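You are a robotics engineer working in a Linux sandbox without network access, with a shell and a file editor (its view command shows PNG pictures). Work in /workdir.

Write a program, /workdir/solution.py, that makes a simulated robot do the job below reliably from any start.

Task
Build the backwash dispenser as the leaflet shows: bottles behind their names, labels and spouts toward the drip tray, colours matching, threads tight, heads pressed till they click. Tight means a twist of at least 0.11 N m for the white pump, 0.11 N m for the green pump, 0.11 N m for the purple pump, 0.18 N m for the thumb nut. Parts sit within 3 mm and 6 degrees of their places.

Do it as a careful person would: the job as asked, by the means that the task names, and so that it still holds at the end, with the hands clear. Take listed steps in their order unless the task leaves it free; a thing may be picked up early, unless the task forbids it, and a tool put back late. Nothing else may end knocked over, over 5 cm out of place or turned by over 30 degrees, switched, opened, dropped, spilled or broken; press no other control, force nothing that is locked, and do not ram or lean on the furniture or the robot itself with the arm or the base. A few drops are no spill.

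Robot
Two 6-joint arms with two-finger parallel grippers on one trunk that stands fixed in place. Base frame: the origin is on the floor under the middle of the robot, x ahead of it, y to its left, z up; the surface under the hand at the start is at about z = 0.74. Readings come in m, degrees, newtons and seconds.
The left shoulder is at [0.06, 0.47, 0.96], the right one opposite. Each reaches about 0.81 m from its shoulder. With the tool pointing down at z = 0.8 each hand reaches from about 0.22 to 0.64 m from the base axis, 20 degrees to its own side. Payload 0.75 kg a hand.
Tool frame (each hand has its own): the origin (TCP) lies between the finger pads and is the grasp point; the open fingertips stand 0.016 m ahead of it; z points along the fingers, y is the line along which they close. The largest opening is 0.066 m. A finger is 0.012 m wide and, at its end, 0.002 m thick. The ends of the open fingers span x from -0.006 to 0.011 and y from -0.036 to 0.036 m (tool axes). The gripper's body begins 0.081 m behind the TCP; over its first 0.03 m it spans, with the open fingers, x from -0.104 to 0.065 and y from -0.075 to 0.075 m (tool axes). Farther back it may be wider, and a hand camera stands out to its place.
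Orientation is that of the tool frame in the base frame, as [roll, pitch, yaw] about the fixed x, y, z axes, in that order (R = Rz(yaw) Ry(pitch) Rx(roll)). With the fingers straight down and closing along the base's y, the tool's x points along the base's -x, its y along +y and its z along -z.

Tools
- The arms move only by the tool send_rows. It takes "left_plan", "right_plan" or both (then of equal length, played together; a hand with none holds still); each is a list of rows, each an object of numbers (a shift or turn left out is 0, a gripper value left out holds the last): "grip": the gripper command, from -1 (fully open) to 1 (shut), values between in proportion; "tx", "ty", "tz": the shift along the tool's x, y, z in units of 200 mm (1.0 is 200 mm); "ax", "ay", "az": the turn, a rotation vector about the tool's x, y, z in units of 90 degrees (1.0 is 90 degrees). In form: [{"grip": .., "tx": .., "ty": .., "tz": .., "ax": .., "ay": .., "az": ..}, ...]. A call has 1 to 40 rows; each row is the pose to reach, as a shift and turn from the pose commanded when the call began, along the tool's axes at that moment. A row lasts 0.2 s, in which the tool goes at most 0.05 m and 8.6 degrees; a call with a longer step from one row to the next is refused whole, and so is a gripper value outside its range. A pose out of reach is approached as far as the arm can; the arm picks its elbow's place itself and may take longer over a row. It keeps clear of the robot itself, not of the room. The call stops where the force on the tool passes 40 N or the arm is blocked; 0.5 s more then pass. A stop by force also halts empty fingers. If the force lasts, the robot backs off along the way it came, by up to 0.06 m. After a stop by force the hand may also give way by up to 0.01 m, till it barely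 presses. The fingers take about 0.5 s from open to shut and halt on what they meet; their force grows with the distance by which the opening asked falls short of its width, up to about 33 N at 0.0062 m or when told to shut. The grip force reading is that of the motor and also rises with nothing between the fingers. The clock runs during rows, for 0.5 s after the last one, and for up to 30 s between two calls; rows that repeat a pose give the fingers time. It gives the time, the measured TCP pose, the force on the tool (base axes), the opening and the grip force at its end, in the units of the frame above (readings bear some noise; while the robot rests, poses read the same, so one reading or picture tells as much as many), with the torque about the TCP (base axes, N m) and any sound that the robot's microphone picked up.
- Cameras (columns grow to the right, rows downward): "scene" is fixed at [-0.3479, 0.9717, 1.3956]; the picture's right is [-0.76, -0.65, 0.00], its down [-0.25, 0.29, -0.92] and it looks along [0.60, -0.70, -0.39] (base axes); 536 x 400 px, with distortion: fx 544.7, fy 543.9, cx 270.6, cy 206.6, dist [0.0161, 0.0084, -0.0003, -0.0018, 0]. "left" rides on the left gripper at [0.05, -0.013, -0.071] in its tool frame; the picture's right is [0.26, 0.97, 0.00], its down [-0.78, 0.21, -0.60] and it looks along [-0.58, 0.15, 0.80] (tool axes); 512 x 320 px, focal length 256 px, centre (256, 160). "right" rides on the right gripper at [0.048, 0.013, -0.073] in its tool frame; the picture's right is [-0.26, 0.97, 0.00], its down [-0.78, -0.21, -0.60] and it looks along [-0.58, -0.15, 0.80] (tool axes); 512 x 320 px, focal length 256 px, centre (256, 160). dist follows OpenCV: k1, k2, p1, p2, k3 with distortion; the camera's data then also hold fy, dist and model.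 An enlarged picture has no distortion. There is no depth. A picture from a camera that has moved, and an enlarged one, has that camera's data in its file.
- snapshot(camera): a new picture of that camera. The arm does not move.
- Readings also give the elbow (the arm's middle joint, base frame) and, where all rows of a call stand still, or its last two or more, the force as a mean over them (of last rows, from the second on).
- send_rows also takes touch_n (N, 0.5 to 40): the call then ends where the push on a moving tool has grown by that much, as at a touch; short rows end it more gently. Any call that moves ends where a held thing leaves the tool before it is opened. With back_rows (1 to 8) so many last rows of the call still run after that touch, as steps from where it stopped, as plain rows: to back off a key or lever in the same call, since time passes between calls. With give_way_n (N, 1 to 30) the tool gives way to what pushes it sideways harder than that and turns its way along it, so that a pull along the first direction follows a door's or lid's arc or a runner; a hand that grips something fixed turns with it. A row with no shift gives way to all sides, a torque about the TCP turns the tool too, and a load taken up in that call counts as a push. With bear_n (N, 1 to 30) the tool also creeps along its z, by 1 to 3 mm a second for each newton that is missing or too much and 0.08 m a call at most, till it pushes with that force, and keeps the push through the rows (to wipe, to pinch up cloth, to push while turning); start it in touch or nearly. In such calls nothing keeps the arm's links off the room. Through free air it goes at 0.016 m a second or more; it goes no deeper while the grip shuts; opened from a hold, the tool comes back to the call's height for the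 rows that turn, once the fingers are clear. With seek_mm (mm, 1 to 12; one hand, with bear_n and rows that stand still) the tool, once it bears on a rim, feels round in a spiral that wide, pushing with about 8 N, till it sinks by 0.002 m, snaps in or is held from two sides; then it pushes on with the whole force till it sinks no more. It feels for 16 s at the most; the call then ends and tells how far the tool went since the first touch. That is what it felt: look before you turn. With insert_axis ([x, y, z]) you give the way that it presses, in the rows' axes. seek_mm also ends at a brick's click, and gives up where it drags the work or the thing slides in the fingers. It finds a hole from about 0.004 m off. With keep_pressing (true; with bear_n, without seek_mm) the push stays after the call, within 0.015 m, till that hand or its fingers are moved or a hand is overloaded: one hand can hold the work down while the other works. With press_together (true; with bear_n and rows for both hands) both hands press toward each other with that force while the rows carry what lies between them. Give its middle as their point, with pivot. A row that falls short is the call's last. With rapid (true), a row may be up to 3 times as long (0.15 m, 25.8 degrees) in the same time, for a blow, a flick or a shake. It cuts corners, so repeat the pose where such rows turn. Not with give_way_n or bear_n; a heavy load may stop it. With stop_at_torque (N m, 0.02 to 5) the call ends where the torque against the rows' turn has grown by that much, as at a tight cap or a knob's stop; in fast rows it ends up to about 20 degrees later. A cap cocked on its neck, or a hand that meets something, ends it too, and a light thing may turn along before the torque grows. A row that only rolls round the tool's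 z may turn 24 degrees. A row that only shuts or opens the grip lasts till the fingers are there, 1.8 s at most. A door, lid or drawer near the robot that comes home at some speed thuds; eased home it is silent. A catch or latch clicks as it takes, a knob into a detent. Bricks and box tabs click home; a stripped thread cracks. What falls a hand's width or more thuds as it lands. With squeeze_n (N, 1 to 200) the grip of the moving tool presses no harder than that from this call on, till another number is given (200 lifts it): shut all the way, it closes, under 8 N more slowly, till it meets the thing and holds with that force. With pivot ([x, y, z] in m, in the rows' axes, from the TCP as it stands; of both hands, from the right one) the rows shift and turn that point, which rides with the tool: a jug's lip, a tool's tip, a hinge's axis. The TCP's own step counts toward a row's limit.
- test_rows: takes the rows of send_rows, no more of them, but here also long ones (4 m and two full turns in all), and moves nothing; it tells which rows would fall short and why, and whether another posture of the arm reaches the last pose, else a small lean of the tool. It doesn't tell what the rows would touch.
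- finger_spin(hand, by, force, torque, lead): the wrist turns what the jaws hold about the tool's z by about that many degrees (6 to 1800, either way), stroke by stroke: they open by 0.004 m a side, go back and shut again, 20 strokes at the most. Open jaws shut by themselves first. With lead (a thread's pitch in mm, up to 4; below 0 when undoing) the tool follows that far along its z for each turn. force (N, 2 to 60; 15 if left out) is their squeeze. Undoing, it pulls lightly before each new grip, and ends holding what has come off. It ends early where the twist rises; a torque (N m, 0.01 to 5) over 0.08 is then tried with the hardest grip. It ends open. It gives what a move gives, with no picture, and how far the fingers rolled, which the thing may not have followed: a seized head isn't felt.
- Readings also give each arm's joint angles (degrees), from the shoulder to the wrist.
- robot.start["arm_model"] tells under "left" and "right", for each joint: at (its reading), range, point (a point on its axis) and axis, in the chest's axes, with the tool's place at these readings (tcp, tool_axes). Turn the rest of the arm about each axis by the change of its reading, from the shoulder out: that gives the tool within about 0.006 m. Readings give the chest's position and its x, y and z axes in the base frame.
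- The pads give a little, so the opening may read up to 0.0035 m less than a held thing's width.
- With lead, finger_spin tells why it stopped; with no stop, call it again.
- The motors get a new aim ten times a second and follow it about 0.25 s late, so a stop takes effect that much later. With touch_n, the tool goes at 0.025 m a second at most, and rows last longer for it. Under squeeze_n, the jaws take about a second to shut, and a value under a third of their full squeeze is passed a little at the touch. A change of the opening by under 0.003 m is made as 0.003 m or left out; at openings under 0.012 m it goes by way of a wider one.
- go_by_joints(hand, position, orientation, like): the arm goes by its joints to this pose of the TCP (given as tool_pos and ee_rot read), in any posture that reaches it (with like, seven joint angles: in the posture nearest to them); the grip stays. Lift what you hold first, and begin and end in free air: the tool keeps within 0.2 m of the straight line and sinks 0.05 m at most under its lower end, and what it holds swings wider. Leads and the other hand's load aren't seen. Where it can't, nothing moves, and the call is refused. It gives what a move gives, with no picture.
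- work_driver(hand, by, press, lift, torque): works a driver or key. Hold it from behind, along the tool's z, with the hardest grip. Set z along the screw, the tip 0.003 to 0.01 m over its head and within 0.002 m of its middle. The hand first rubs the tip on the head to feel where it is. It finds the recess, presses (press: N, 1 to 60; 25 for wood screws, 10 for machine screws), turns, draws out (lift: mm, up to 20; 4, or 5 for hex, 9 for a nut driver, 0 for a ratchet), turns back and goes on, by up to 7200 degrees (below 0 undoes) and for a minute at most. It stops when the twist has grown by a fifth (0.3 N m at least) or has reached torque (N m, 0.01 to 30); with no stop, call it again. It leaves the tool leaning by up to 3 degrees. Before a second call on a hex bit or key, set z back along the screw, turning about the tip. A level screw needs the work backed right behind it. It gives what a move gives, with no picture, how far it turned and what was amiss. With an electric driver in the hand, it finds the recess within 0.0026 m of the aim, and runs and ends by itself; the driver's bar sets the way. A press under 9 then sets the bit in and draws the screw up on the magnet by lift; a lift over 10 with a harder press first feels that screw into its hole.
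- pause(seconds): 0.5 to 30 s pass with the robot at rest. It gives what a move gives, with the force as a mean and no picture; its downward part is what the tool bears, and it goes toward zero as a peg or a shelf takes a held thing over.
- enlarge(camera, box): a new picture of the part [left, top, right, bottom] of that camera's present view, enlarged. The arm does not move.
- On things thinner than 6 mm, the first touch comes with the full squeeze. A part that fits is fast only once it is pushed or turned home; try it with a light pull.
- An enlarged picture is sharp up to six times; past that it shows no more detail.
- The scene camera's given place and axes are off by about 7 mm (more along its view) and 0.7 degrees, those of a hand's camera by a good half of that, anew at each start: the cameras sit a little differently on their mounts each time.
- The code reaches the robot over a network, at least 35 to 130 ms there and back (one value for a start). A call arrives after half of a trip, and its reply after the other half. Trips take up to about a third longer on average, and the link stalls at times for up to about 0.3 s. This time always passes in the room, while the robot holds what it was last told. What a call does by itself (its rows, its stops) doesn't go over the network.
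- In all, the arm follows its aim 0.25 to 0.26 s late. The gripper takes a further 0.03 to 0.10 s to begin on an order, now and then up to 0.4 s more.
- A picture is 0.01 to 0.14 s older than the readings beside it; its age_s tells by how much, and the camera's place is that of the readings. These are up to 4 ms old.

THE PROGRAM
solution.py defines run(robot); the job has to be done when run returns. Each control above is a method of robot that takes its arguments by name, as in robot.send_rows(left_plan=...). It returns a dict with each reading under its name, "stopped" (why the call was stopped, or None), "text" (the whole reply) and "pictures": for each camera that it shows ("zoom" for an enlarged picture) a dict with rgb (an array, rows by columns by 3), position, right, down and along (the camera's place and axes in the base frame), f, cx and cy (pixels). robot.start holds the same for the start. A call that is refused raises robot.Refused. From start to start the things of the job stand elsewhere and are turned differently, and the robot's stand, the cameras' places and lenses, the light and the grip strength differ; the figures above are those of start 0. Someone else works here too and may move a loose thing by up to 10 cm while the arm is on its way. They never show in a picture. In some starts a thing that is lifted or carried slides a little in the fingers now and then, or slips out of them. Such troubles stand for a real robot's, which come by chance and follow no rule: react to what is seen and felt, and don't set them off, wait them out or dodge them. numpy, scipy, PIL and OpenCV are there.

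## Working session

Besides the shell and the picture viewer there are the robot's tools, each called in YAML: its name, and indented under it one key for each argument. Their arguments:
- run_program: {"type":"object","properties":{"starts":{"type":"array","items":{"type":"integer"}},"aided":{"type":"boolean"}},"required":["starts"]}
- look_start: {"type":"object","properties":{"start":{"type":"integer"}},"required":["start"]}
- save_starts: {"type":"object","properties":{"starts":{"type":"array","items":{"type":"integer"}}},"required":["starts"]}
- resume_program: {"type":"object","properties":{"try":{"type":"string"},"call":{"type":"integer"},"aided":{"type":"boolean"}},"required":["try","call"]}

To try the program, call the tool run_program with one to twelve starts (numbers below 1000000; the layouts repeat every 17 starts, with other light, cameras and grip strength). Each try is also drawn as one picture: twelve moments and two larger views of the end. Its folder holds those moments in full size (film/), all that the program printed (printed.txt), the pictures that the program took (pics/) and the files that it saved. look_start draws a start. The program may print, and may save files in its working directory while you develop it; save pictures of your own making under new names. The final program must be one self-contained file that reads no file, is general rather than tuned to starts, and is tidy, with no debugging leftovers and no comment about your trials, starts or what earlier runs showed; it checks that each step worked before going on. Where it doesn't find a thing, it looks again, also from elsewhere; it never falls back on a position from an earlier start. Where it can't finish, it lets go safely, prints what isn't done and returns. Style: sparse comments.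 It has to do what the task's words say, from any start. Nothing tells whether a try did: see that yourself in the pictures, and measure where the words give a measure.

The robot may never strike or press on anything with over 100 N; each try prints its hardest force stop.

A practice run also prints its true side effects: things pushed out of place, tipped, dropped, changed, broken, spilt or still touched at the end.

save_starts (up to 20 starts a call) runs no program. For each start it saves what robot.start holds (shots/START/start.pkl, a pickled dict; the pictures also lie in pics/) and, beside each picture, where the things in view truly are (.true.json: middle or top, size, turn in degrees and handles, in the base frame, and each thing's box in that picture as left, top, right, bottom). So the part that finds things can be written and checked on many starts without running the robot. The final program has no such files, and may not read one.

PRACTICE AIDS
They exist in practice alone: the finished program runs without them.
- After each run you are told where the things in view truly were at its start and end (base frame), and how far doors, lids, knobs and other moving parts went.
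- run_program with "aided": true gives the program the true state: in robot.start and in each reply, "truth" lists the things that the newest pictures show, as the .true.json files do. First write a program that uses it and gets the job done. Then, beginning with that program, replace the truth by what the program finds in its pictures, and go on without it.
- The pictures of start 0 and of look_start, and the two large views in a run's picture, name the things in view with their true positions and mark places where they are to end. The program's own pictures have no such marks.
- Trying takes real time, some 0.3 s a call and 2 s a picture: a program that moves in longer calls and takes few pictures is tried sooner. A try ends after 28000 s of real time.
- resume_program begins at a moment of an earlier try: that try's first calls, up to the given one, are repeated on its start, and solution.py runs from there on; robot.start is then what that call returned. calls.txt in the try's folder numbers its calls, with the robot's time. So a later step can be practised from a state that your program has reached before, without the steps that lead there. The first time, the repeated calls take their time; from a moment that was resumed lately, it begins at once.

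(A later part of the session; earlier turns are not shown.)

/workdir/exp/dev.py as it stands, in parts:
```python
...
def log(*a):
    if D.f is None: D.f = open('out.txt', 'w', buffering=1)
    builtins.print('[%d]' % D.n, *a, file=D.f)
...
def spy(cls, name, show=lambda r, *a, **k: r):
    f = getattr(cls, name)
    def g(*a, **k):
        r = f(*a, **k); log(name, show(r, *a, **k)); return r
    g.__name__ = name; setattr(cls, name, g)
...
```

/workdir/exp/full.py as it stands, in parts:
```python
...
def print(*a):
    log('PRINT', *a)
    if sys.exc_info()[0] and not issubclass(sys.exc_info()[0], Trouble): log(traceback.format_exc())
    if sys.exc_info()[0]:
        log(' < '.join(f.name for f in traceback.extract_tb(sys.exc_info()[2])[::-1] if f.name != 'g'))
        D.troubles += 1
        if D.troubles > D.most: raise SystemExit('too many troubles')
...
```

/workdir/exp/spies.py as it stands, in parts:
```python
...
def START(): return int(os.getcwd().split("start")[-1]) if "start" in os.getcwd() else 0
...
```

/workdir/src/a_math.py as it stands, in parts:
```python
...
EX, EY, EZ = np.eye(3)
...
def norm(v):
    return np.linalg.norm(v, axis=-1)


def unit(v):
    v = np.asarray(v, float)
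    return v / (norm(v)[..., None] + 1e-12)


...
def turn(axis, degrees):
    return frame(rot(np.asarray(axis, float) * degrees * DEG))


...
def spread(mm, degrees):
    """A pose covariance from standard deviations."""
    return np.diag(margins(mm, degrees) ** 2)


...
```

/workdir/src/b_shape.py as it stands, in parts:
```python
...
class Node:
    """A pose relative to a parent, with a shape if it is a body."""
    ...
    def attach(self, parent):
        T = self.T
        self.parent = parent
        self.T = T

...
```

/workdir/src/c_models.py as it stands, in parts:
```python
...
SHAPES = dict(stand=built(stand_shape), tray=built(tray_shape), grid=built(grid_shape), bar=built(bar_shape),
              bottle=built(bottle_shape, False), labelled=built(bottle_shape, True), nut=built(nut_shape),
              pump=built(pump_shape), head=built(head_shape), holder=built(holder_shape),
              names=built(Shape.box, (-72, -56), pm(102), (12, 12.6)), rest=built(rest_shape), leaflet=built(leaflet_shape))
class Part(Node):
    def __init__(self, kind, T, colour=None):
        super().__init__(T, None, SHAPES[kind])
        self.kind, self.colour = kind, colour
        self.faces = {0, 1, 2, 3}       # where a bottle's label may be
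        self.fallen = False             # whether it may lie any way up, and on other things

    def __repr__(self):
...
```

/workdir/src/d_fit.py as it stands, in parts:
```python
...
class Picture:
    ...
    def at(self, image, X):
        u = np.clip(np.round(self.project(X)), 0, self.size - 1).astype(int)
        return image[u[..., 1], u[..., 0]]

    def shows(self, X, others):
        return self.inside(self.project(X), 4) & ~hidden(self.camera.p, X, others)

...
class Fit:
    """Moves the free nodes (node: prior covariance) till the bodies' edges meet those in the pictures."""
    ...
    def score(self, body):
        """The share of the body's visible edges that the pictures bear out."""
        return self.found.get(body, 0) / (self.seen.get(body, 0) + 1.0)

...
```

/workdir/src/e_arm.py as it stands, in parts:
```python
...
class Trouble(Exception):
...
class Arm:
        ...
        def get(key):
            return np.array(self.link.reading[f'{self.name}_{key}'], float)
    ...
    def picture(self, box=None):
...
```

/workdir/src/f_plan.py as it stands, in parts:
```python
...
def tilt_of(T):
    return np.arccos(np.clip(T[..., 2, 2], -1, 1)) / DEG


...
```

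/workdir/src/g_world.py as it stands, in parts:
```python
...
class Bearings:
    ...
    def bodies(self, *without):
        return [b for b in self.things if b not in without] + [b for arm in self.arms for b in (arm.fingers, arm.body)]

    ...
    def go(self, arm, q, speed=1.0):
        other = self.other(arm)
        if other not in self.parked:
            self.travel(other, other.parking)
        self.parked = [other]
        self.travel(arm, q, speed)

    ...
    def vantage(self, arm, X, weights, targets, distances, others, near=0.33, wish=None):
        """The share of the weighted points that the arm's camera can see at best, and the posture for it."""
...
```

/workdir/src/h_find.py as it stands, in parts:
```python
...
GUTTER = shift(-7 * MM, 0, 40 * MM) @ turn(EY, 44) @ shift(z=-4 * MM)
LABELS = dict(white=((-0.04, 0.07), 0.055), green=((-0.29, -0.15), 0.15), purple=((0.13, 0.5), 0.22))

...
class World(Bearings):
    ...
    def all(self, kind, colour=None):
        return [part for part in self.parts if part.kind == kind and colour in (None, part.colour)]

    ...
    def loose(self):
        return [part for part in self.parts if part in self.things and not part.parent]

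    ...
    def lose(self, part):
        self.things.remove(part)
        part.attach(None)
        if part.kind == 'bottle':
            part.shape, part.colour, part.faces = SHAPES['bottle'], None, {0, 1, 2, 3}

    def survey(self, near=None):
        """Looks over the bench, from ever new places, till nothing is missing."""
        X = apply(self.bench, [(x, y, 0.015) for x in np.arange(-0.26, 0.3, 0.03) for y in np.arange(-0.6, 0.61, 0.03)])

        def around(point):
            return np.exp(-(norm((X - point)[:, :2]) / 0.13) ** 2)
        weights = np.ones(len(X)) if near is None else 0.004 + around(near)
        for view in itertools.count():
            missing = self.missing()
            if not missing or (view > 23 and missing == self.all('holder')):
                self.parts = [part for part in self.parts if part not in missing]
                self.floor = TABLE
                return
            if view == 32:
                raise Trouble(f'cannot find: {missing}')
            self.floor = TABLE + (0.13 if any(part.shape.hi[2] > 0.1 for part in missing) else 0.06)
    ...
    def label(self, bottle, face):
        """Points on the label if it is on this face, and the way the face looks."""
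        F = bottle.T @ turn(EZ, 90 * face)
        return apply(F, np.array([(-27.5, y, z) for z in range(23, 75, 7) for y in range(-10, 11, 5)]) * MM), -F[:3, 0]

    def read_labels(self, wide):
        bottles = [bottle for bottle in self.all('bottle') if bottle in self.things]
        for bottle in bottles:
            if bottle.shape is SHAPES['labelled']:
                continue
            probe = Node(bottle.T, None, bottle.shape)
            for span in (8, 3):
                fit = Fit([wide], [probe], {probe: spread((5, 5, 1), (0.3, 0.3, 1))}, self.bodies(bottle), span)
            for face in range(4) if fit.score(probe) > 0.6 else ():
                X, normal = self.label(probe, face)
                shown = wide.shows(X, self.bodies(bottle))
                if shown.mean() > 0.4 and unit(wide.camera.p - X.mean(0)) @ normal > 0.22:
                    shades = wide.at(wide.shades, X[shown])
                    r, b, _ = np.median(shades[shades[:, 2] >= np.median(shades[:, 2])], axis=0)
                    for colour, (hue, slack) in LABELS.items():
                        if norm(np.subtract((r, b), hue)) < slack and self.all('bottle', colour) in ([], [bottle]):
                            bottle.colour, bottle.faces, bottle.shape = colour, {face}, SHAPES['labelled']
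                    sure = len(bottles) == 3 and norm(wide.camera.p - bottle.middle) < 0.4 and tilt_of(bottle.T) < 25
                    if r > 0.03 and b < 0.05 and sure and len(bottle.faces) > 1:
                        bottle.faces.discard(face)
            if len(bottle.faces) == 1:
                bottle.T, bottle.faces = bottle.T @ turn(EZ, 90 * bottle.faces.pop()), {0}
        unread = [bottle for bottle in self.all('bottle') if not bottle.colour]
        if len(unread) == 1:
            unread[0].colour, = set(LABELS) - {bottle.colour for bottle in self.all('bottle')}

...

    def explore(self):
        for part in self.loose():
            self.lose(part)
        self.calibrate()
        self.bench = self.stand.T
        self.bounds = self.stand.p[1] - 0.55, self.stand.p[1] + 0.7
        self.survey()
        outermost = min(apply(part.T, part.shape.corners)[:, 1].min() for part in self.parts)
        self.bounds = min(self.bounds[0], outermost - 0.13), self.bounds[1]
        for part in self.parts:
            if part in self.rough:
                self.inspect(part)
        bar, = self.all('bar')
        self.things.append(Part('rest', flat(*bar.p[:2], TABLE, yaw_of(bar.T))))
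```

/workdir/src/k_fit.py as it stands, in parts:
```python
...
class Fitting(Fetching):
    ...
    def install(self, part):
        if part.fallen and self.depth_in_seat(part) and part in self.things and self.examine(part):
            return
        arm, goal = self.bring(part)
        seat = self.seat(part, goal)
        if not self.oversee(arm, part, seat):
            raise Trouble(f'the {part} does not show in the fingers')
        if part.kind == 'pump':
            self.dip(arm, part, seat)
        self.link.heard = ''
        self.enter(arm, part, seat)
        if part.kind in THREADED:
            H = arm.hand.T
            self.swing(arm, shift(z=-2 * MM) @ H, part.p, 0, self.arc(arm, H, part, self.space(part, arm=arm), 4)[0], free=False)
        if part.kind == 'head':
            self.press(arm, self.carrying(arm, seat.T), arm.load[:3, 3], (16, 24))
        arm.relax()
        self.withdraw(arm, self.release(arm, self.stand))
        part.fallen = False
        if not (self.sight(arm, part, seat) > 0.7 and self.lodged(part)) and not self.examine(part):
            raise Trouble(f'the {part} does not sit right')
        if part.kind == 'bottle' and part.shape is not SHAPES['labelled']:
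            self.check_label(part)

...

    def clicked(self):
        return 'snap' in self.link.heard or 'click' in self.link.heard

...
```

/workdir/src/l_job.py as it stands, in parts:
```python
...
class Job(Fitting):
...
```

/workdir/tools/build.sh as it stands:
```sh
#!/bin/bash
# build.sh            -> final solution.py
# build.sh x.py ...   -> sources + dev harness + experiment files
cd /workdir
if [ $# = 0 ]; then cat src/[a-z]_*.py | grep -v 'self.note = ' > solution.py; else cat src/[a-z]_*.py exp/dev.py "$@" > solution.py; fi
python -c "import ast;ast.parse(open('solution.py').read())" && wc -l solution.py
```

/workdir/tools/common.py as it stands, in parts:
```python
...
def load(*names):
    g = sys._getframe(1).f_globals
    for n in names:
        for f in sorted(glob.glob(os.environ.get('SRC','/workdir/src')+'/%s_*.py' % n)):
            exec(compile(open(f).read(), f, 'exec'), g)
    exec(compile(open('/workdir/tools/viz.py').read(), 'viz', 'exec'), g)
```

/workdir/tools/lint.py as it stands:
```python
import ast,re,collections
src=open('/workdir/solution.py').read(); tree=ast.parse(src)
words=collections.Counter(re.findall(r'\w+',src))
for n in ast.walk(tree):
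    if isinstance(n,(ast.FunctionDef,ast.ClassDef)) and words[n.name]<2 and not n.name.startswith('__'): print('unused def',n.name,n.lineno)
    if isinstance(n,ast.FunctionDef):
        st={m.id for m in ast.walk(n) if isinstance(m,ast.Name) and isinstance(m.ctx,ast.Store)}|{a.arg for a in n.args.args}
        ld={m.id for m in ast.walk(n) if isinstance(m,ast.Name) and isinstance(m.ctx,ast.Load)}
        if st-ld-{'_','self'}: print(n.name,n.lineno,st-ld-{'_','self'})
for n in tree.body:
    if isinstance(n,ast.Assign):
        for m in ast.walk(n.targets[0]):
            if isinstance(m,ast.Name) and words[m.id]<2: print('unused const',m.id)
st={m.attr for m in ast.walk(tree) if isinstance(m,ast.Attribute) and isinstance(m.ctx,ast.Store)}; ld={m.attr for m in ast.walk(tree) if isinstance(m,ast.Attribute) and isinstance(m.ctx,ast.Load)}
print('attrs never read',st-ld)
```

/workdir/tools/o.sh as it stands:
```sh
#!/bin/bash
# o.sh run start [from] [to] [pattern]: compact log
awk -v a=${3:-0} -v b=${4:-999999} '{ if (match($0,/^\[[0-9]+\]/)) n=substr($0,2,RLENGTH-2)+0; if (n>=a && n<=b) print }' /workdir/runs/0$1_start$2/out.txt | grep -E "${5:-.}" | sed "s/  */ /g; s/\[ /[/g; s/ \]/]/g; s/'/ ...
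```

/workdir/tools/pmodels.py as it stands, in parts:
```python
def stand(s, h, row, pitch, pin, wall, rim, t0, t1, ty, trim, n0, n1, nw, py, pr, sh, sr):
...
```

```bash
cd /workdir && cat > tmp/m74.py <<'E'
import pickle,collections,numpy as np
R=[r for k in (0,1) for r in pickle.load(open('tmp/lab%d.pkl'%k,'rb')) if r['sc']>.6]
for blind in (0,1):
    for seated in (0,1):
        print('blind',blind,'seated',seated,sorted(collections.Counter((str(r['true']),str(r['got'])) for r in R if r['blind']==blind and r['seated']==seated).items()))
def show(r): return '%(run)d %(start)d %(n)d nb%(nb)d bl%(blind)d st%(seated)d %(true)s->%(got)s sc %(sc).2f fac %(facing).2f sh %(shown).2f share %(share).2f r %(r).2f b %(b).2f li %(li).2f far %(far).2f'%r
bad=[r for r in R if r['got'] and (r['true'] or 'bare')!=r['got']]
for r in [r for r in bad if not r['blind']][:25]+[r for r in bad if r['blind'] and r['got']!='bare' and not r['seated']][:10]: print(show(r))
for c in ('white','green','purple'):
    G=[r for r in R if not r['blind'] and r['true']==c==r['got']]; print(c,np.percentile([r['share'] for r in G],[1,5,25,50]).round(2),np.percentile([r['li'] for r in G],[1,5,25,50]).round(2))
E
python tmp/m74.py
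```

```text
blind 0 seated 0 [(('None', 'None'), 20), (('None', 'bare'), 1025), (('None', 'white'), 23), (('green', 'None'), 1), (('green', 'bare'), 1), (('green', 'green'), 91), (('purple', 'None'), 5), (('purple', 'purple'), 169), (('white', 'None'), 2), (('white', 'white'), 173)]
blind 0 seated 1 [(('None', 'None'), 31), (('None', 'bare'), 147), (('green', 'green'), 102), (('purple', 'purple'), 180), (('white', 'white'), 46)]
blind 1 seated 0 [(('None', 'None'), 29), (('None', 'bare'), 1120), (('None', 'purple'), 16), (('None', 'white'), 28), (('green', 'None'), 12), (('green', 'bare'), 30), (('green', 'green'), 94), (('green', 'purple'), 1), (('green', 'white'), 6), (('purple', 'None'), 6), (('purple', 'bare'), 1), (('purple', 'purple'), 169), (('white', 'None'), 3), (('white', 'bare'), 10), (('white', 'purple'), 2), (('white', 'white'), 173)]
blind 1 seated 1 [(('None', 'None'), 42), (('None', 'bare'), 321), (('None', 'green'), 1), (('None', 'purple'), 6), (('None', 'white'), 2), (('green', 'green'), 102), (('purple', 'purple'), 180), (('white', 'white'), 46)]
36 140 82 nb2 bl0 st0 green->bare sc 0.78 fac 0.91 sh 1.00 share 0.00 r 0.26 b -0.10 li -1.03 far 0.63
37 146 165 nb3 bl0 st0 None->white sc 0.65 fac 0.80 sh 1.00 share 0.88 r -0.06 b 0.09 li -1.17 far 0.44
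37 148 165 nb3 bl0 st0 None->white sc 0.61 fac 0.74 sh 1.00 share 0.95 r -0.06 b 0.07 li -1.27 far 0.48
37 148 198 nb3 bl0 st0 None->white sc 0.74 fac 0.74 sh 1.00 share 0.80 r -0.03 b 0.05 li -1.28 far 0.48
44 180 246 nb3 bl0 st0 None->white sc 0.71 fac 0.39 sh 1.00 share 1.00 r -0.03 b 0.06 li -1.40 far 0.45
45 184 225 nb3 bl0 st0 None->white sc 0.71 fac 0.23 sh 1.00 share 0.93 r -0.03 b 0.03 li -0.90 far 0.51
49 203 246 nb3 bl0 st0 None->white sc 0.96 fac 0.78 sh 1.00 share 0.97 r -0.04 b 0.07 li -1.42 far 0.46
49 205 276 nb3 bl0 st0 None->white sc 0.69 fac 0.83 sh 1.00 share 0.78 r 0.01 b 0.04 li -1.53 far 0.57
49 209 258 nb3 bl0 st0 None->white sc 0.66 fac 0.93 sh 1.00 share 0.90 r -0.04 b 0.06 li -1.34 far 0.52
52 239 165 nb3 bl0 st0 None->white sc 0.63 fac 0.82 sh 0.93 share 0.86 r -0.01 b 0.03 li -1.57 far 0.49
36 137 204 nb3 bl0 st0 None->white sc 0.68 fac 0.43 sh 0.53 share 0.95 r -0.03 b 0.07 li -0.74 far 0.58
36 141 183 nb3 bl0 st0 None->white sc 0.74 fac 0.88 sh 0.97 share 0.72 r -0.05 b 0.08 li -1.52 far 0.50
36 141 222 nb3 bl0 st0 None->white sc 0.85 fac 0.79 sh 1.00 share 0.97 r -0.04 b 0.05 li -1.49 far 0.74
37 145 180 nb3 bl0 st0 None->white sc 0.71 fac 0.92 sh 1.00 share 0.40 r -0.03 b 0.05 li -1.47 far 0.51
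37 149 228 nb3 bl0 st0 None->white sc 0.70 fac 0.28 sh 0.82 share 0.85 r 0.01 b 0.08 li -0.60 far 0.48
38 154 267 nb3 bl0 st0 None->white sc 0.64 fac 0.59 sh 1.00 share 0.85 r -0.02 b 0.03 li -1.09 far 0.60
44 175 231 nb3 bl0 st0 None->white sc 0.70 fac 0.78 sh 1.00 share 1.00 r -0.03 b 0.06 li -1.49 far 0.73
44 179 189 nb3 bl0 st0 None->white sc 0.72 fac 0.94 sh 0.90 share 0.50 r -0.02 b 0.06 li -1.42 far 0.50
45 185 318 nb3 bl0 st0 None->white sc 0.75 fac 0.79 sh 1.00 share 1.00 r -0.04 b 0.08 li -1.27 far 0.54
45 189 216 nb3 bl0 st0 None->white sc 0.61 fac 0.39 sh 1.00 share 0.95 r -0.02 b 0.03 li -1.36 far 0.44
52 220 130 nb3 bl0 st0 None->white sc 0.96 fac 0.78 sh 0.95 share 0.76 r -0.03 b 0.04 li -1.32 far 0.46
52 220 131 nb3 bl0 st0 None->white sc 0.96 fac 0.78 sh 0.95 share 0.76 r -0.04 b 0.04 li -1.33 far 0.46
52 220 135 nb3 bl0 st0 None->white sc 0.85 fac 0.78 sh 1.00 share 1.00 r -0.06 b 0.09 li -0.99 far 0.46
52 236 150 nb3 bl0 st0 None->white sc 0.64 fac 0.88 sh 1.00 share 0.78 r -0.05 b 0.07 li -1.38 far 0.47
36 140 141 nb3 bl1 st0 None->purple sc 0.69 fac 0.81 sh 1.00 share 1.00 r 0.13 b 0.50 li -0.51 far 0.59
36 140 147 nb3 bl1 st0 None->purple sc 0.87 fac 0.80 sh 1.00 share 1.00 r 0.13 b 0.50 li -0.62 far 0.54
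37 146 165 nb3 bl1 st0 None->white sc 0.65 fac 0.80 sh 1.00 share 0.88 r -0.06 b 0.09 li -1.17 far 0.44
37 148 165 nb3 bl1 st0 None->white sc 0.61 fac 0.74 sh 1.00 share 0.95 r -0.06 b 0.07 li -1.27 far 0.48
37 148 198 nb3 bl1 st0 None->white sc 0.74 fac 0.74 sh 1.00 share 0.80 r -0.03 b 0.05 li -1.28 far 0.48
37 150 126 nb3 bl1 st0 None->white sc 0.79 fac 0.98 sh 0.88 share 0.49 r -0.03 b 0.07 li -0.07 far 0.78
37 150 267 nb3 bl1 st0 None->white sc 0.63 fac 0.24 sh 0.70 share 1.00 r -0.03 b 0.09 li -1.20 far 0.73
38 155 204 nb3 bl1 st0 green->white sc 0.86 fac 0.96 sh 1.00 share 0.55 r 0.00 b 0.07 li -0.64 far 0.69
38 157 120 nb3 bl1 st0 None->purple sc 0.63 fac 0.79 sh 1.00 share 1.00 r 0.13 b 0.49 li -0.46 far 0.59
38 157 122 nb3 bl1 st0 None->purple sc 0.70 fac 0.79 sh 1.00 share 1.00 r 0.14 b 0.48 li -0.54 far 0.56
white [0.85 1.   1.   1.  ] [-0.26 -0.2  -0.1  -0.03]
green [0.68 0.92 1.   1.  ] [-0.54 -0.49 -0.41 -0.36]
purple [0.84 0.98 1.   1.  ] [-0.8  -0.76 -0.68 -0.63]
```

```bash
cd /workdir && cp -r src tmp/src67 && cat tools/ed.py && cat > tmp/ed68.py <<'E'
import re
p='/workdir/src/h_find.py'; s=open(p).read()
s=s.replace("LABELS = dict(white=((-0.04, 0.07), 0.055), green=((-0.29, -0.15), 0.15), purple=((0.13, 0.5), 0.22))",
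"# For each label: its hue, how far off that may be and its least brightness, all against the table's.\nLABELS = dict(white=((-0.04, 0.07), 0.055, -0.5), green=((-0.29, -0.15), 0.15, -1), purple=((0.13, 0.5), 0.22, -1.3))")
s=s.replace("""        if part.kind == 'bottle':
            part.shape, part.colour, part.faces = SHAPES['bottle'], None, {0, 1, 2, 3}
""","""        part.forget_label()
""")
a=s.index("    def read_labels(self, wide):"); b=s.index("    def explore(self):")
s=s[:a]+'''    def faces_shown(self, wide, bottle):
        """For each face that the picture shows plainly, the colour of its label, or None if it has none."""
        probe, read = Node(bottle.T, None, SHAPES['bottle']), {}
        for span in (8, 3):
            fit = Fit([wide], [probe], {probe: spread((5, 5, 1), (0.3, 0.3, 1))}, self.bodies(bottle), span)
        for face in range(4) if fit.score(probe) > 0.6 else ():
            X, normal = self.label(probe, face)
            shown = wide.shows(X, self.bodies(bottle))
            if shown.mean() > 0.4 and unit(wide.camera.p - X.mean(0)) @ normal > 0.22:
                shades = wide.at(wide.shades, X[shown])
                r, b, light = np.median(shades[shades[:, 2] >= np.median(shades[:, 2])], axis=0)
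                for colour, (hue, slack, dimmest) in LABELS.items():
                    share = np.mean(norm(shades[:, :2] - hue) < slack + 0.03)
                    if norm(np.subtract((r, b), hue)) < slack and light > dimmest and share > 0.6:
                        read[face] = colour
                if r > 0.03 and b < 0.05 and norm(wide.camera.p - bottle.middle) < 0.4 and tilt_of(bottle.T) < 25:
                    read[face] = None
        return read

    def read_labels(self, wide):
        bottles = self.all('bottle')
        if any(bottle not in self.things for bottle in bottles):
            return      # one that is not found yet may stand in front of another
        for bottle in [bottle for bottle in bottles if bottle.shape is not SHAPES['labelled']]:
            for face, colour in self.faces_shown(wide, bottle).items():
                if colour and self.all('bottle', colour) in ([], [bottle]):
                    bottle.colour, bottle.faces, bottle.shape = colour, {face}, SHAPES['labelled']
                if not colour and len(bottle.faces) > 1:
                    bottle.faces.discard(face)
            if len(bottle.faces) == 1:
                bottle.T, bottle.faces = bottle.T @ turn(EZ, 90 * bottle.faces.pop()), {0}
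        unread = [bottle for bottle in bottles if not bottle.colour]
        if len(unread) == 1:
            unread[0].colour, = set(LABELS) - {bottle.colour for bottle in bottles}

    def view_face(self, bottle, face):
        """A picture of one face of the bottle, if a camera can get to see it."""
        X, normal = self.label(bottle, face)
        targets = X.mean(0) + self.chance.normal(0, 0.04, (4, 3))
        views = [(self.vantage(arm, X, 1 / len(X), targets, (0.17, 0.22, 0.3), self.things, 0.3,
                               lambda Q, C: np.clip(unit(C[:, :3, 3] - X.mean(0)) @ normal - 0.25, 0, 0.3)), arm)
                 for arm in self.arms]
        (gain, q), arm = max(views, key=lambda v: v[0][0])
        if gain <= 0.005:
            return None
        self.go(arm, q)
        return arm.picture()

    def seek_label(self, bottle):
        """Looks at the faces not yet seen; tells whether the label is known after that."""
        for face in list(bottle.faces) * 2:
            unsure = face in bottle.faces and not (bottle.colour and len(bottle.faces) == 1)
            if unsure and (wide := self.view_face(bottle, face)):
                self.read_labels(wide)
        return bottle.colour and len(bottle.faces) == 1

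'''+s[b:]
open(p,'w').write(s)
p='/workdir/src/c_models.py'; s=open(p).read()
old="        self.fallen = False             # whether it may lie any way up, and on other things\n"; assert old in s
s=s.replace(old,old+"""
    def forget_label(self):
        if self.kind == 'bottle':
            self.shape, self.colour, self.faces = SHAPES['bottle'], None, {0, 1, 2, 3}
""")
open(p,'w').write(s)
p='/workdir/src/k_fit.py'; s=open(p).read()
a=s.index("        if part.kind == 'bottle' and part.shape is not SHAPES['labelled']:"); b=s.index("    def clicked(self):")
s=s[:a]+'''        if part.kind == 'bottle':
            self.check_label(part)

    def check_label(self, bottle):
        """Looks whether a fitted bottle shows the tray its label; if not, the loose bottles are to be read anew."""
        for arm in self.arms + [None] * 2:
            wide = arm.picture() if arm else self.view_face(bottle, 0)
            read = self.faces_shown(wide, bottle) if wide else {}
            if read.get(0) == bottle.colour:
                bottle.shape = SHAPES['labelled']
                return
            if 0 in read and not arm:
                bottle.attach(None)
                for part in self.loose():
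                    part.forget_label()
                raise Trouble('a bottle does not show the right label')

'''+s[b:]
open(p,'w').write(s)
E
python tmp/ed68.py; grep -n "self.arms *=" src/*.py
cat > exp/swap.py <<'E'
# practice only: wrong labels after exploring (mode = start % 3); stops before the bar
_agenda = Job.agenda
def agenda(w):
    for step in _agenda(w):
        if 'drawing' in step[0]: return
        if 'tray' in step[0] and START() % 3:
            B = sorted(w.all('bottle'), key=lambda b: norm(b.p - w.stand.p))
            for b in B: w.seek_label(b)
            a, b = B[:2] if START() % 3 == 1 else B[1:]
            a.colour, b.colour = b.colour, a.colour
            if START() % 2: a.T = a.T @ turn(EZ, 90)
            log('PRINT SWAP', a, b, START() % 2)
        yield step
Job.agenda = agenda
spy(World, 'faces_shown', lambda r, w, wide, b: (b, bool(b.parent), r))
spy(World, 'view_face', lambda r, w, b, face: (b, face, bool(r)))
E
tools/build.sh exp/spies.py exp/full.py exp/swap.py
```

```text
def ed(f, *pairs):
    import glob
    f, = glob.glob('/workdir/src/%s_*.py' % f) if len(f) == 1 else ['/workdir/' + f]
    s = open(f).read()
    for a, b in zip(pairs[::2], pairs[1::2]):
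        if isinstance(a, tuple):
            i = s.index(a[0]); j = s.index(a[1], i + 1) if a[1] else len(s); assert s.count(a[0]) == 1, a
            s = s[:i] + b + s[j:]
        else:
            assert s.count(a) == 1, (s.count(a), a)
            s = s.replace(a, b)
    open(f, 'w').write(s)
src/e_arm.py:303:        self.arms = [Arm(self, 'left'), Arm(self, 'right')]
src/g_world.py:20:        self.arms = self.link.arms
3089 solution.py
```

run_program:
  starts: [315,316,317,319,320,321,322,323]
  aided: true

```text
start 315: the program ran to its end; ended at 459 s after 358 calls; force stops 0; side effects: none; picture: runs/057_start315/film.png
truly, at the start (base frame, m): shampoo refill bottle middle [0.483, 0.363, 0.802], turned -84.0 degrees; conditioner refill bottle middle [0.483, 0.547, 0.802], turned -23.0 degrees; toner refill bottle middle [0.48, 0.273, 0.802], turned -72.0 degrees; locking bar middle [0.613, 0.374, 0.758], turned -92.0 degrees; drip tray middle [0.367, -0.073, 0.749], turned -92.0 degrees; drip grid middle [0.377, 0.164, 0.755], turned -104.0 degrees; white pump middle [0.412, -0.337, 0.755], turned 114.0 degrees; white pump head middle [0.475, -0.251, 0.749], turned -77.0 degrees; green pump middle [0.294, -0.184, 0.749], turned -144.0 degrees; green pump head middle [0.475, -0.336, 0.749], turned 168.0 degrees; purple pump middle [0.63, -0.149, 0.759], turned 85.0 degrees; purple pump head middle [0.507, -0.153, 0.749], turned 84.0 degrees; thumb nut middle [0.372, -0.38, 0.748], turned 178.0 degrees; thumb nut middle [0.314, -0.406, 0.748], turned 28.0 degrees; pump holder middle [0.591, -0.251, 0.796], turned -92.0 degrees; dispenser stand middle [0.546, 0.051, 0.804], turned -92.0 degrees
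truly, at the end (base frame, m): shampoo refill bottle middle [0.584, 0.12, 0.814], turned -93.0 degrees; conditioner refill bottle middle [0.581, 0.049, 0.814], turned -92.0 degrees; toner refill bottle middle [0.58, -0.02, 0.814], turned -92.0 degrees; locking bar middle [0.613, 0.374, 0.758], turned -92.0 degrees; drip tray middle [0.521, 0.052, 0.761], turned -92.0 degrees; drip grid middle [0.52, 0.053, 0.771], turned -92.0 degrees; white pump middle [0.412, -0.337, 0.755], turned 114.0 degrees; white pump head middle [0.475, -0.251, 0.749], turned -77.0 degrees; green pump middle [0.294, -0.184, 0.749], turned -144.0 degrees; green pump head middle [0.475, -0.336, 0.749], turned 168.0 degrees; purple pump middle [0.63, -0.149, 0.759], turned 85.0 degrees; purple pump head middle [0.507, -0.153, 0.749], turned 84.0 degrees; thumb nut middle [0.372, -0.38, 0.748], turned 178.0 degrees; thumb nut middle [0.314, -0.406, 0.748], turned 28.0 degrees

start 316: the program ran to its end; ended at 573 s after 448 calls; force stops 0; side effects: none; picture: runs/057_start316/film.png
truly, at the start (base frame, m): shampoo refill bottle middle [0.442, 0.318, 0.802], turned -94.0 degrees; conditioner refill bottle middle [0.351, 0.458, 0.802], turned -113.0 degrees; toner refill bottle middle [0.456, 0.237, 0.802], turned -107.0 degrees; locking bar middle [0.579, 0.402, 0.758], turned -98.0 degrees; drip tray middle [0.376, -0.091, 0.749], turned -88.0 degrees; drip grid middle [0.347, 0.221, 0.755], turned -97.0 degrees; white pump middle [0.418, -0.053, 0.76], turned -30.0 degrees; white pump head middle [0.518, -0.235, 0.749], turned -94.0 degrees; green pump middle [0.308, -0.247, 0.755], turned 94.0 degrees; green pump head middle [0.507, -0.338, 0.749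], turned 18.0 degrees; purple pump middle [0.708, -0.241, 0.752], turned -57.0 degrees; purple pump head middle [0.494, -0.148, 0.749], turned -93.0 degrees; thumb nut middle [0.43, -0.435, 0.748], turned 90.0 degrees; thumb nut middle [0.429, -0.322, 0.748], turned 100.0 degrees; pump holder middle [0.619, -0.24, 0.796], turned -81.0 degrees; dispenser stand middle [0.545, 0.046, 0.804], turned -88.0 degrees
truly, at the end (base frame, m): shampoo refill bottle middle [0.576, 0.118, 0.814], turned -87.0 degrees; conditioner refill bottle middle [0.58, 0.047, 0.814], turned -87.0 degrees; toner refill bottle middle [0.584, -0.022, 0.814], turned -87.0 degrees; locking bar middle [0.579, 0.402, 0.758], turned -98.0 degrees; drip tray middle [0.518, 0.046, 0.761], turned -87.0 degrees; drip grid middle [0.519, 0.047, 0.771], turned -87.0 degrees; white pump middle [0.359, 0.06, 0.755], turned -149.0 degrees; white pump head middle [0.518, -0.235, 0.749], turned -94.0 degrees; green pump middle [0.308, -0.247, 0.755], turned 94.0 degrees; green pump head middle [0.507, -0.338, 0.749], turned 18.0 degrees; purple pump middle [0.708, -0.241, 0.752], turned -57.0 degrees; purple pump head middle [0.494, -0.148, 0.749], turned -93.0 degrees; thumb nut middle [0.43, -0.435, 0.748], turned 90.0 degrees; thumb nut middle [0.429, -0.322, 0.748], turned 100.0 degrees

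start 317: the program ran to its end; ended at 675 s after 475 calls; force stops 0; side effects: none; picture: runs/057_start317/film.png
truly, at the start (base frame, m): shampoo refill bottle middle [0.462, 0.26, 0.802], turned -79.0 degrees; conditioner refill bottle middle [0.384, 0.343, 0.802], turned 122.0 degrees; toner refill bottle middle [0.509, 0.144, 0.802], turned 150.0 degrees; locking bar middle [0.6, 0.298, 0.758], turned -84.0 degrees; drip tray middle [0.427, -0.162, 0.749], turned -76.0 degrees; drip grid middle [0.386, 0.142, 0.755], turned 84.0 degrees; white pump middle [0.748, -0.466, 0.752], turned -116.0 degrees; white pump head middle [0.454, -0.32, 0.749], turned -85.0 degrees; green pump middle [0.348, -0.365, 0.749], turned 137.0 degrees; green pump head middle [0.533, -0.414, 0.749], turned 79.0 degrees; purple pump middle [0.407, -0.483, 0.759], turned 141.0 degrees; purple pump head middle [0.56, -0.334, 0.749], turned 165.0 degrees; thumb nut middle [0.435, -0.491, 0.748], turned 36.0 degrees; thumb nut middle [0.35, -0.178, 0.748], turned -112.0 degrees; dispenser stand middle [0.572, -0.075, 0.804], turned -87.0 degrees; pump holder middle [0.669, -0.405, 0.796], turned -86.0 degrees
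truly, at the end (base frame, m): shampoo refill bottle middle [0.605, -0.002, 0.814], turned -87.0 degrees; conditioner refill bottle middle [0.608, -0.073, 0.814], turned -87.0 degrees; toner refill bottle middle [0.612, -0.143, 0.814], turned -87.0 degrees; locking bar middle [0.6, 0.298, 0.758], turned -84.0 degrees; drip tray middle [0.547, -0.077, 0.761], turned -87.0 degrees; drip grid middle [0.546, -0.078, 0.771], turned 93.0 degrees; white pump middle [0.748, -0.466, 0.752], turned -116.0 degrees; white pump head middle [0.454, -0.32, 0.749], turned -85.0 degrees; green pump middle [0.348, -0.365, 0.749], turned 137.0 degrees; green pump head middle [0.533, -0.414, 0.749], turned 79.0 degrees; purple pump middle [0.423, -0.456, 0.755], turned 103.0 degrees; purple pump head middle [0.56, -0.334, 0.749], turned 165.0 degrees; thumb nut middle [0.435, -0.491, 0.748], turned 36.0 degrees; thumb nut middle [0.35, -0.178, 0.748], turned -112.0 degrees

start 319: the program ran to its end; ended at 631 s after 477 calls; force stops 0; side effects: none; picture: runs/057_start319/film.png
truly, at the start (base frame, m): shampoo refill bottle middle [0.453, 0.391, 0.802], turned 158.0 degrees; conditioner refill bottle middle [0.353, 0.499, 0.802], turned 16.0 degrees; toner refill bottle middle [0.452, 0.268, 0.802], turned -102.0 degrees; locking bar middle [0.562, 0.413, 0.758], turned -88.0 degrees; drip tray middle [0.355, 0.003, 0.749], turned -83.0 degrees; drip grid middle [0.343, 0.267, 0.755], turned 68.0 degrees; white pump middle [0.62, -0.375, 0.752], turned -100.0 degrees; white pump head middle [0.502, -0.228, 0.749], turned -105.0 degrees; green pump middle [0.335, -0.095, 0.76], turned 162.0 degrees; green pump head middle [0.536, -0.413, 0.749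], turned 167.0 degrees; purple pump middle [0.411, -0.102, 0.755], turned -18.0 degrees; purple pump head middle [0.488, -0.165, 0.749], turned -80.0 degrees; thumb nut middle [0.378, -0.237, 0.748], turned -46.0 degrees; thumb nut middle [0.7, -0.139, 0.748], turned -100.0 degrees; pump holder middle [0.6, -0.254, 0.796], turned -79.0 degrees; dispenser stand middle [0.536, 0.069, 0.804], turned -87.0 degrees
truly, at the end (base frame, m): shampoo refill bottle middle [0.569, 0.141, 0.814], turned -87.0 degrees; conditioner refill bottle middle [0.572, 0.071, 0.814], turned -86.0 degrees; toner refill bottle middle [0.576, 0.001, 0.814], turned -88.0 degrees; locking bar middle [0.562, 0.413, 0.758], turned -88.0 degrees; drip tray middle [0.511, 0.068, 0.761], turned -87.0 degrees; drip grid middle [0.51, 0.069, 0.771], turned 93.0 degrees; white pump middle [0.62, -0.375, 0.752], turned -100.0 degrees; white pump head middle [0.502, -0.228, 0.749], turned -105.0 degrees; green pump middle [0.434, -0.35, 0.752], turned 52.0 degrees; green pump head middle [0.536, -0.413, 0.749], turned 167.0 degrees; purple pump middle [0.411, -0.102, 0.755], turned -18.0 degrees; purple pump head middle [0.488, -0.165, 0.749], turned -80.0 degrees; thumb nut middle [0.378, -0.237, 0.748], turned -46.0 degrees

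start 320: the program ran to its end; ended at 617 s after 474 calls; force stops 0; side effects: none; picture: runs/057_start320/film.png
truly, at the start (base frame, m): shampoo refill bottle middle [0.449, 0.366, 0.802], turned -69.0 degrees; conditioner refill bottle middle [0.437, 0.468, 0.802], turned -97.0 degrees; toner refill bottle middle [0.479, 0.244, 0.802], turned -99.0 degrees; locking bar middle [0.584, 0.379, 0.758], turned -74.0 degrees; drip tray middle [0.419, -0.142, 0.749], turned -102.0 degrees; drip grid middle [0.34, 0.192, 0.755], turned 118.0 degrees; white pump middle [0.477, -0.366, 0.755], turned 39.0 degrees; white pump head middle [0.543, -0.268, 0.749], turned 44.0 degrees; green pump middle [0.53, -0.455, 0.755], turned -132.0 degrees; green pump head middle [0.577, -0.374, 0.749], turned -94.0 degrees; purple pump middle [0.62, -0.455, 0.755], turned -164.0 degrees; purple pump head middle [0.533, -0.173, 0.749], turned 117.0 degrees; thumb nut middle [0.392, -0.392, 0.748], turned 132.0 degrees; thumb nut middle [0.731, -0.294, 0.748], turned 17.0 degrees; pump holder middle [0.652, -0.276, 0.796], turned -84.0 degrees; dispenser stand middle [0.565, 0.016, 0.804], turned -84.0 degrees
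truly, at the end (base frame, m): shampoo refill bottle middle [0.594, 0.09, 0.814], turned -84.0 degrees; conditioner refill bottle middle [0.601, 0.02, 0.814], turned -85.0 degrees; toner refill bottle middle [0.608, -0.05, 0.814], turned -84.0 degrees; locking bar middle [0.584, 0.379, 0.758], turned -74.0 degrees; drip tray middle [0.541, 0.013, 0.761], turned -84.0 degrees; drip grid middle [0.541, 0.012, 0.771], turned -84.0 degrees; white pump middle [0.477, -0.366, 0.755], turned 39.0 degrees; white pump head middle [0.543, -0.268, 0.749], turned 44.0 degrees; green pump middle [0.53, -0.455, 0.755], turned -132.0 degrees; green pump head middle [0.577, -0.374, 0.749], turned -94.0 degrees; purple pump middle [0.62, -0.455, 0.755], turned -164.0 degrees; purple pump head middle [0.533, -0.173, 0.749], turned 117.0 degrees; thumb nut middle [0.392, -0.392, 0.748], turned 132.0 degrees; thumb nut middle [0.731, -0.294, 0.748], turned 17.0 degrees

start 321: the program ran to its end; ended at 610 s after 424 calls; force stops 0; side effects: none; picture: runs/057_start321/film.png
truly, at the start (base frame, m): shampoo refill bottle middle [0.579, 0.346, 0.802], turned -178.0 degrees; conditioner refill bottle middle [0.429, 0.374, 0.802], turned -92.0 degrees; toner refill bottle middle [0.556, 0.233, 0.802], turned -98.0 degrees; locking bar middle [0.664, 0.34, 0.758], turned -95.0 degrees; drip tray middle [0.354, -0.126, 0.749], turned 65.0 degrees; drip grid middle [0.354, 0.179, 0.755], turned -116.0 degrees; white pump middle [0.248, -0.345, 0.755], turned 91.0 degrees; white pump head middle [0.433, -0.292, 0.749], turned -64.0 degrees; green pump middle [0.67, -0.33, 0.755], turned -8.0 degrees; green pump head middle [0.422, -0.379, 0.749],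 turned -82.0 degrees; purple pump middle [0.379, -0.171, 0.767], turned -146.0 degrees; purple pump head middle [0.467, -0.201, 0.749], turned 103.0 degrees; thumb nut middle [0.513, -0.461, 0.748], turned -4.0 degrees; thumb nut middle [0.651, -0.29, 0.748], turned -179.0 degrees; pump holder middle [0.556, -0.315, 0.796], turned -86.0 degrees; dispenser stand middle [0.525, 0.007, 0.804], turned -95.0 degrees
truly, at the end (base frame, m): shampoo refill bottle middle [0.568, 0.074, 0.814], turned -95.0 degrees; conditioner refill bottle middle [0.562, 0.005, 0.814], turned -96.0 degrees; toner refill bottle middle [0.556, -0.066, 0.814], turned -96.0 degrees; locking bar middle [0.664, 0.34, 0.758], turned -95.0 degrees; drip tray middle [0.501, 0.01, 0.761], turned 85.0 degrees; drip grid middle [0.501, 0.01, 0.771], turned -95.0 degrees; white pump middle [0.248, -0.345, 0.755], turned 91.0 degrees; white pump head middle [0.433, -0.292, 0.749], turned -64.0 degrees; green pump middle [0.67, -0.33, 0.755], turned -8.0 degrees; green pump head middle [0.422, -0.379, 0.749], turned -82.0 degrees; purple pump middle [0.34, -0.465, 0.752], turned -158.0 degrees; purple pump head middle [0.467, -0.201, 0.749], turned 103.0 degrees; thumb nut middle [0.513, -0.461, 0.748], turned -4.0 degrees; thumb nut middle [0.651, -0.29, 0.748], turned -179.0 degrees; pump holder middle [0.556, -0.315, 0.796], turned -86.0 degrees

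start 322: the program ran to its end; ended at 520 s after 393 calls; force stops 0; side effects: none; picture: runs/057_start322/film.png
truly, at the start (base frame, m): shampoo refill bottle middle [0.347, 0.208, 0.802], turned -76.0 degrees; conditioner refill bottle middle [0.438, 0.409, 0.802], turned 89.0 degrees; toner refill bottle middle [0.446, 0.221, 0.802], turned 128.0 degrees; locking bar middle [0.582, 0.355, 0.758], turned -91.0 degrees; drip tray middle [0.341, -0.14, 0.749], turned -101.0 degrees; drip grid middle [0.362, 0.411, 0.755], turned -94.0 degrees; white pump middle [0.354, -0.334, 0.752], turned -7.0 degrees; white pump head middle [0.51, -0.348, 0.749], turned -125.0 degrees; green pump middle [0.688, -0.222, 0.752], turned -71.0 degrees; green pump head middle [0.561, -0.465, 0.749], turned -68.0 degrees; purple pump middle [0.468, -0.465, 0.753], turned -4.0 degrees; purple pump head middle [0.475, -0.265, 0.749], turned -65.0 degrees; thumb nut middle [0.396, 0.03, 0.748], turned -4.0 degrees; thumb nut middle [0.375, -0.494, 0.748], turned -66.0 degrees; dispenser stand middle [0.523, 0.013, 0.804], turned -90.0 degrees; pump holder middle [0.601, -0.302, 0.796], turned -92.0 degrees
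truly, at the end (base frame, m): shampoo refill bottle middle [0.556, 0.085, 0.814], turned -88.0 degrees; conditioner refill bottle middle [0.557, 0.015, 0.814], turned -89.0 degrees; toner refill bottle middle [0.558, -0.055, 0.814], turned -89.0 degrees; locking bar middle [0.582, 0.355, 0.758], turned -91.0 degrees; drip tray middle [0.496, 0.013, 0.761], turned -89.0 degrees; drip grid middle [0.497, 0.013, 0.771], turned -89.0 degrees; white pump middle [0.354, -0.334, 0.752], turned -7.0 degrees; white pump head middle [0.51, -0.348, 0.749], turned -125.0 degrees; green pump head middle [0.561, -0.465, 0.749], turned -68.0 degrees; purple pump middle [0.468, -0.465, 0.753], turned -4.0 degrees; purple pump head middle [0.475, -0.265, 0.749], turned -65.0 degrees; thumb nut middle [0.396, 0.03, 0.748], turned -4.0 degrees; thumb nut middle [0.375, -0.494, 0.748], turned -66.0 degrees

start 323: the program ran to its end; ended at 866 s after 583 calls; force stops 0; side effects: none; picture: runs/057_start323/film.png
truly, at the start (base frame, m): shampoo refill bottle middle [0.527, 0.346, 0.802], turned -87.0 degrees; conditioner refill bottle middle [0.449, 0.448, 0.802], turned 71.0 degrees; toner refill bottle middle [0.583, 0.26, 0.802], turned -82.0 degrees; locking bar middle [0.669, 0.354, 0.758], turned -84.0 degrees; drip tray middle [0.426, -0.145, 0.749], turned -87.0 degrees; drip grid middle [0.395, 0.218, 0.755], turned -103.0 degrees; white pump middle [0.452, -0.434, 0.755], turned 64.0 degrees; white pump head middle [0.572, -0.353, 0.749], turned -44.0 degrees; green pump middle [0.472, -0.069, 0.759], turned 120.0 degrees; green pump head middle [0.665, -0.503, 0.749], turned -13.0 degrees; purple pump middle [0.394, -0.481, 0.755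], turned 49.0 degrees; purple pump head middle [0.556, -0.277, 0.749], turned -96.0 degrees; thumb nut middle [0.386, -0.377, 0.748], turned -159.0 degrees; thumb nut middle [0.442, -0.318, 0.748], turned -112.0 degrees; dispenser stand middle [0.593, -0.007, 0.804], turned -87.0 degrees; pump holder middle [0.664, -0.303, 0.796], turned -87.0 degrees
truly, at the end (base frame, m): shampoo refill bottle middle [0.625, 0.065, 0.814], turned -87.0 degrees; conditioner refill bottle middle [0.629, -0.005, 0.814], turned -88.0 degrees; toner refill bottle middle [0.632, -0.074, 0.814], turned -88.0 degrees; locking bar middle [0.669, 0.354, 0.758], turned -84.0 degrees; drip tray middle [0.567, -0.009, 0.761], turned -87.0 degrees; drip grid middle [0.567, -0.009, 0.771], turned -87.0 degrees; white pump middle [0.452, -0.434, 0.755], turned 64.0 degrees; white pump head middle [0.572, -0.353, 0.749], turned -44.0 degrees; green pump middle [0.538, -0.492, 0.755], turned 146.0 degrees; green pump head middle [0.665, -0.503, 0.749], turned -13.0 degrees; purple pump middle [0.394, -0.481, 0.755], turned 49.0 degrees; purple pump head middle [0.556, -0.277, 0.749], turned -96.0 degrees; thumb nut middle [0.386, -0.377, 0.748], turned -159.0 degrees; thumb nut middle [0.442, -0.318, 0.748], turned -112.0 degrees
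```

```bash
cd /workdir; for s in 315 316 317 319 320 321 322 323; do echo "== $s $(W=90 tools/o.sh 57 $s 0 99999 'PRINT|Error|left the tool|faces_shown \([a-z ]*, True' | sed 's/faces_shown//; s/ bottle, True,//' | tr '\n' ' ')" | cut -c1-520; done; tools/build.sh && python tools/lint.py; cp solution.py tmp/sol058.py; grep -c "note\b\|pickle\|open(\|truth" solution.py
```

```text
== 315 [270]  (purple {0: purple}) [312]  (white {}) [313]  (white {0: white, 1: None}) [353]  (green {}) [354]  (green {0: green}) 
== 316 [149] PRINT SWAP white bottle purple bottle 0 [310]  (white {}) [311]  (white {1: None}) [314]  (white {0: purple, 1: None}) [314] PRINT Trouble: a bottle does not show the right label. [358]  (purple {3: None}) [359]  (purple {0: purple, 1: None}) [399]  (white {}) [400]  (white {0: white, 1: None}) [443]  (green {}) [444]  (green {0: green}) 
== 317 [116] PRINT SWAP green bottle white bottle 1 [282]  (purple {3: None}) [283]  (purple {}) [286]  (purple {0: purple}) [344]  (green {3: white}) [345]  (green {}) [348]  (green {0: None}) [348] PRINT Trouble: a bottle does not show the right label. [410]  (white {0: white, 3: None}) [471]  (green {0: green}) 
== 319 [147] PRINT SWAP white bottle purple bottle 1 [325]  (white {}) [326]  (white {1: None}) [329]  (white {0: None}) [329] PRINT Trouble: a bottle does not show the right label. [381]  (purple {0: purple}) [425]  (white {}) [426]  (white {1: None}) [429]  (white {0: white}) [472]  (green {}) [473]  (green {0: green}) 
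== 320 [126] PRINT SWAP green bottle white bottle 0 [339]  (purple {0: purple, 3: None}) [379]  (green {3: None}) [380]  (green {0: white}) [383]  (green {0: white}) [383] PRINT Trouble: a bottle does not show the right label. [425]  (white {}) [426]  (white {0: white, 1: None}) [469]  (green {}) [470]  (green {0: green}) 
== 321 [301]  (purple {3: None}) [302]  (purple {0: purple, 1: None}) [366]  (white {}) [367]  (white {0: white, 1: None}) [419]  (green {}) [420]  (green {0: green}) 
== 322 [114] PRINT SWAP white bottle purple bottle 0 [258]  (white {}) [259]  (white {1: None}) [262]  (white {0: purple}) [262] PRINT Trouble: a bottle does not show the right label. [303]  (purple {3: None}) [304]  (purple {0: purple, 1: None}) [347]  (white {}) [348]  (white {0: white, 1: None}) [388]  (green {}) [389]  (green {0: green}) 
== 323 [164] PRINT SWAP green bottle white bottle 1 [388]  (purple {3: None}) [389]  (purple {}) [392]  (purple {0: purple, 1: None}) [465]  (green {0: None}) [466]  (green {0: None}) [469]  (green {0: None, 1: None}) [469] PRINT Trouble: a bottle does not show the right label. [536]  (white {}) [537]  (white {0: white, 1: None}) [578]  (green {}) [579]  (green {0: green}) 
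2915 solution.py
aside 2178 {'Q'}
attrs never read set()
0
```

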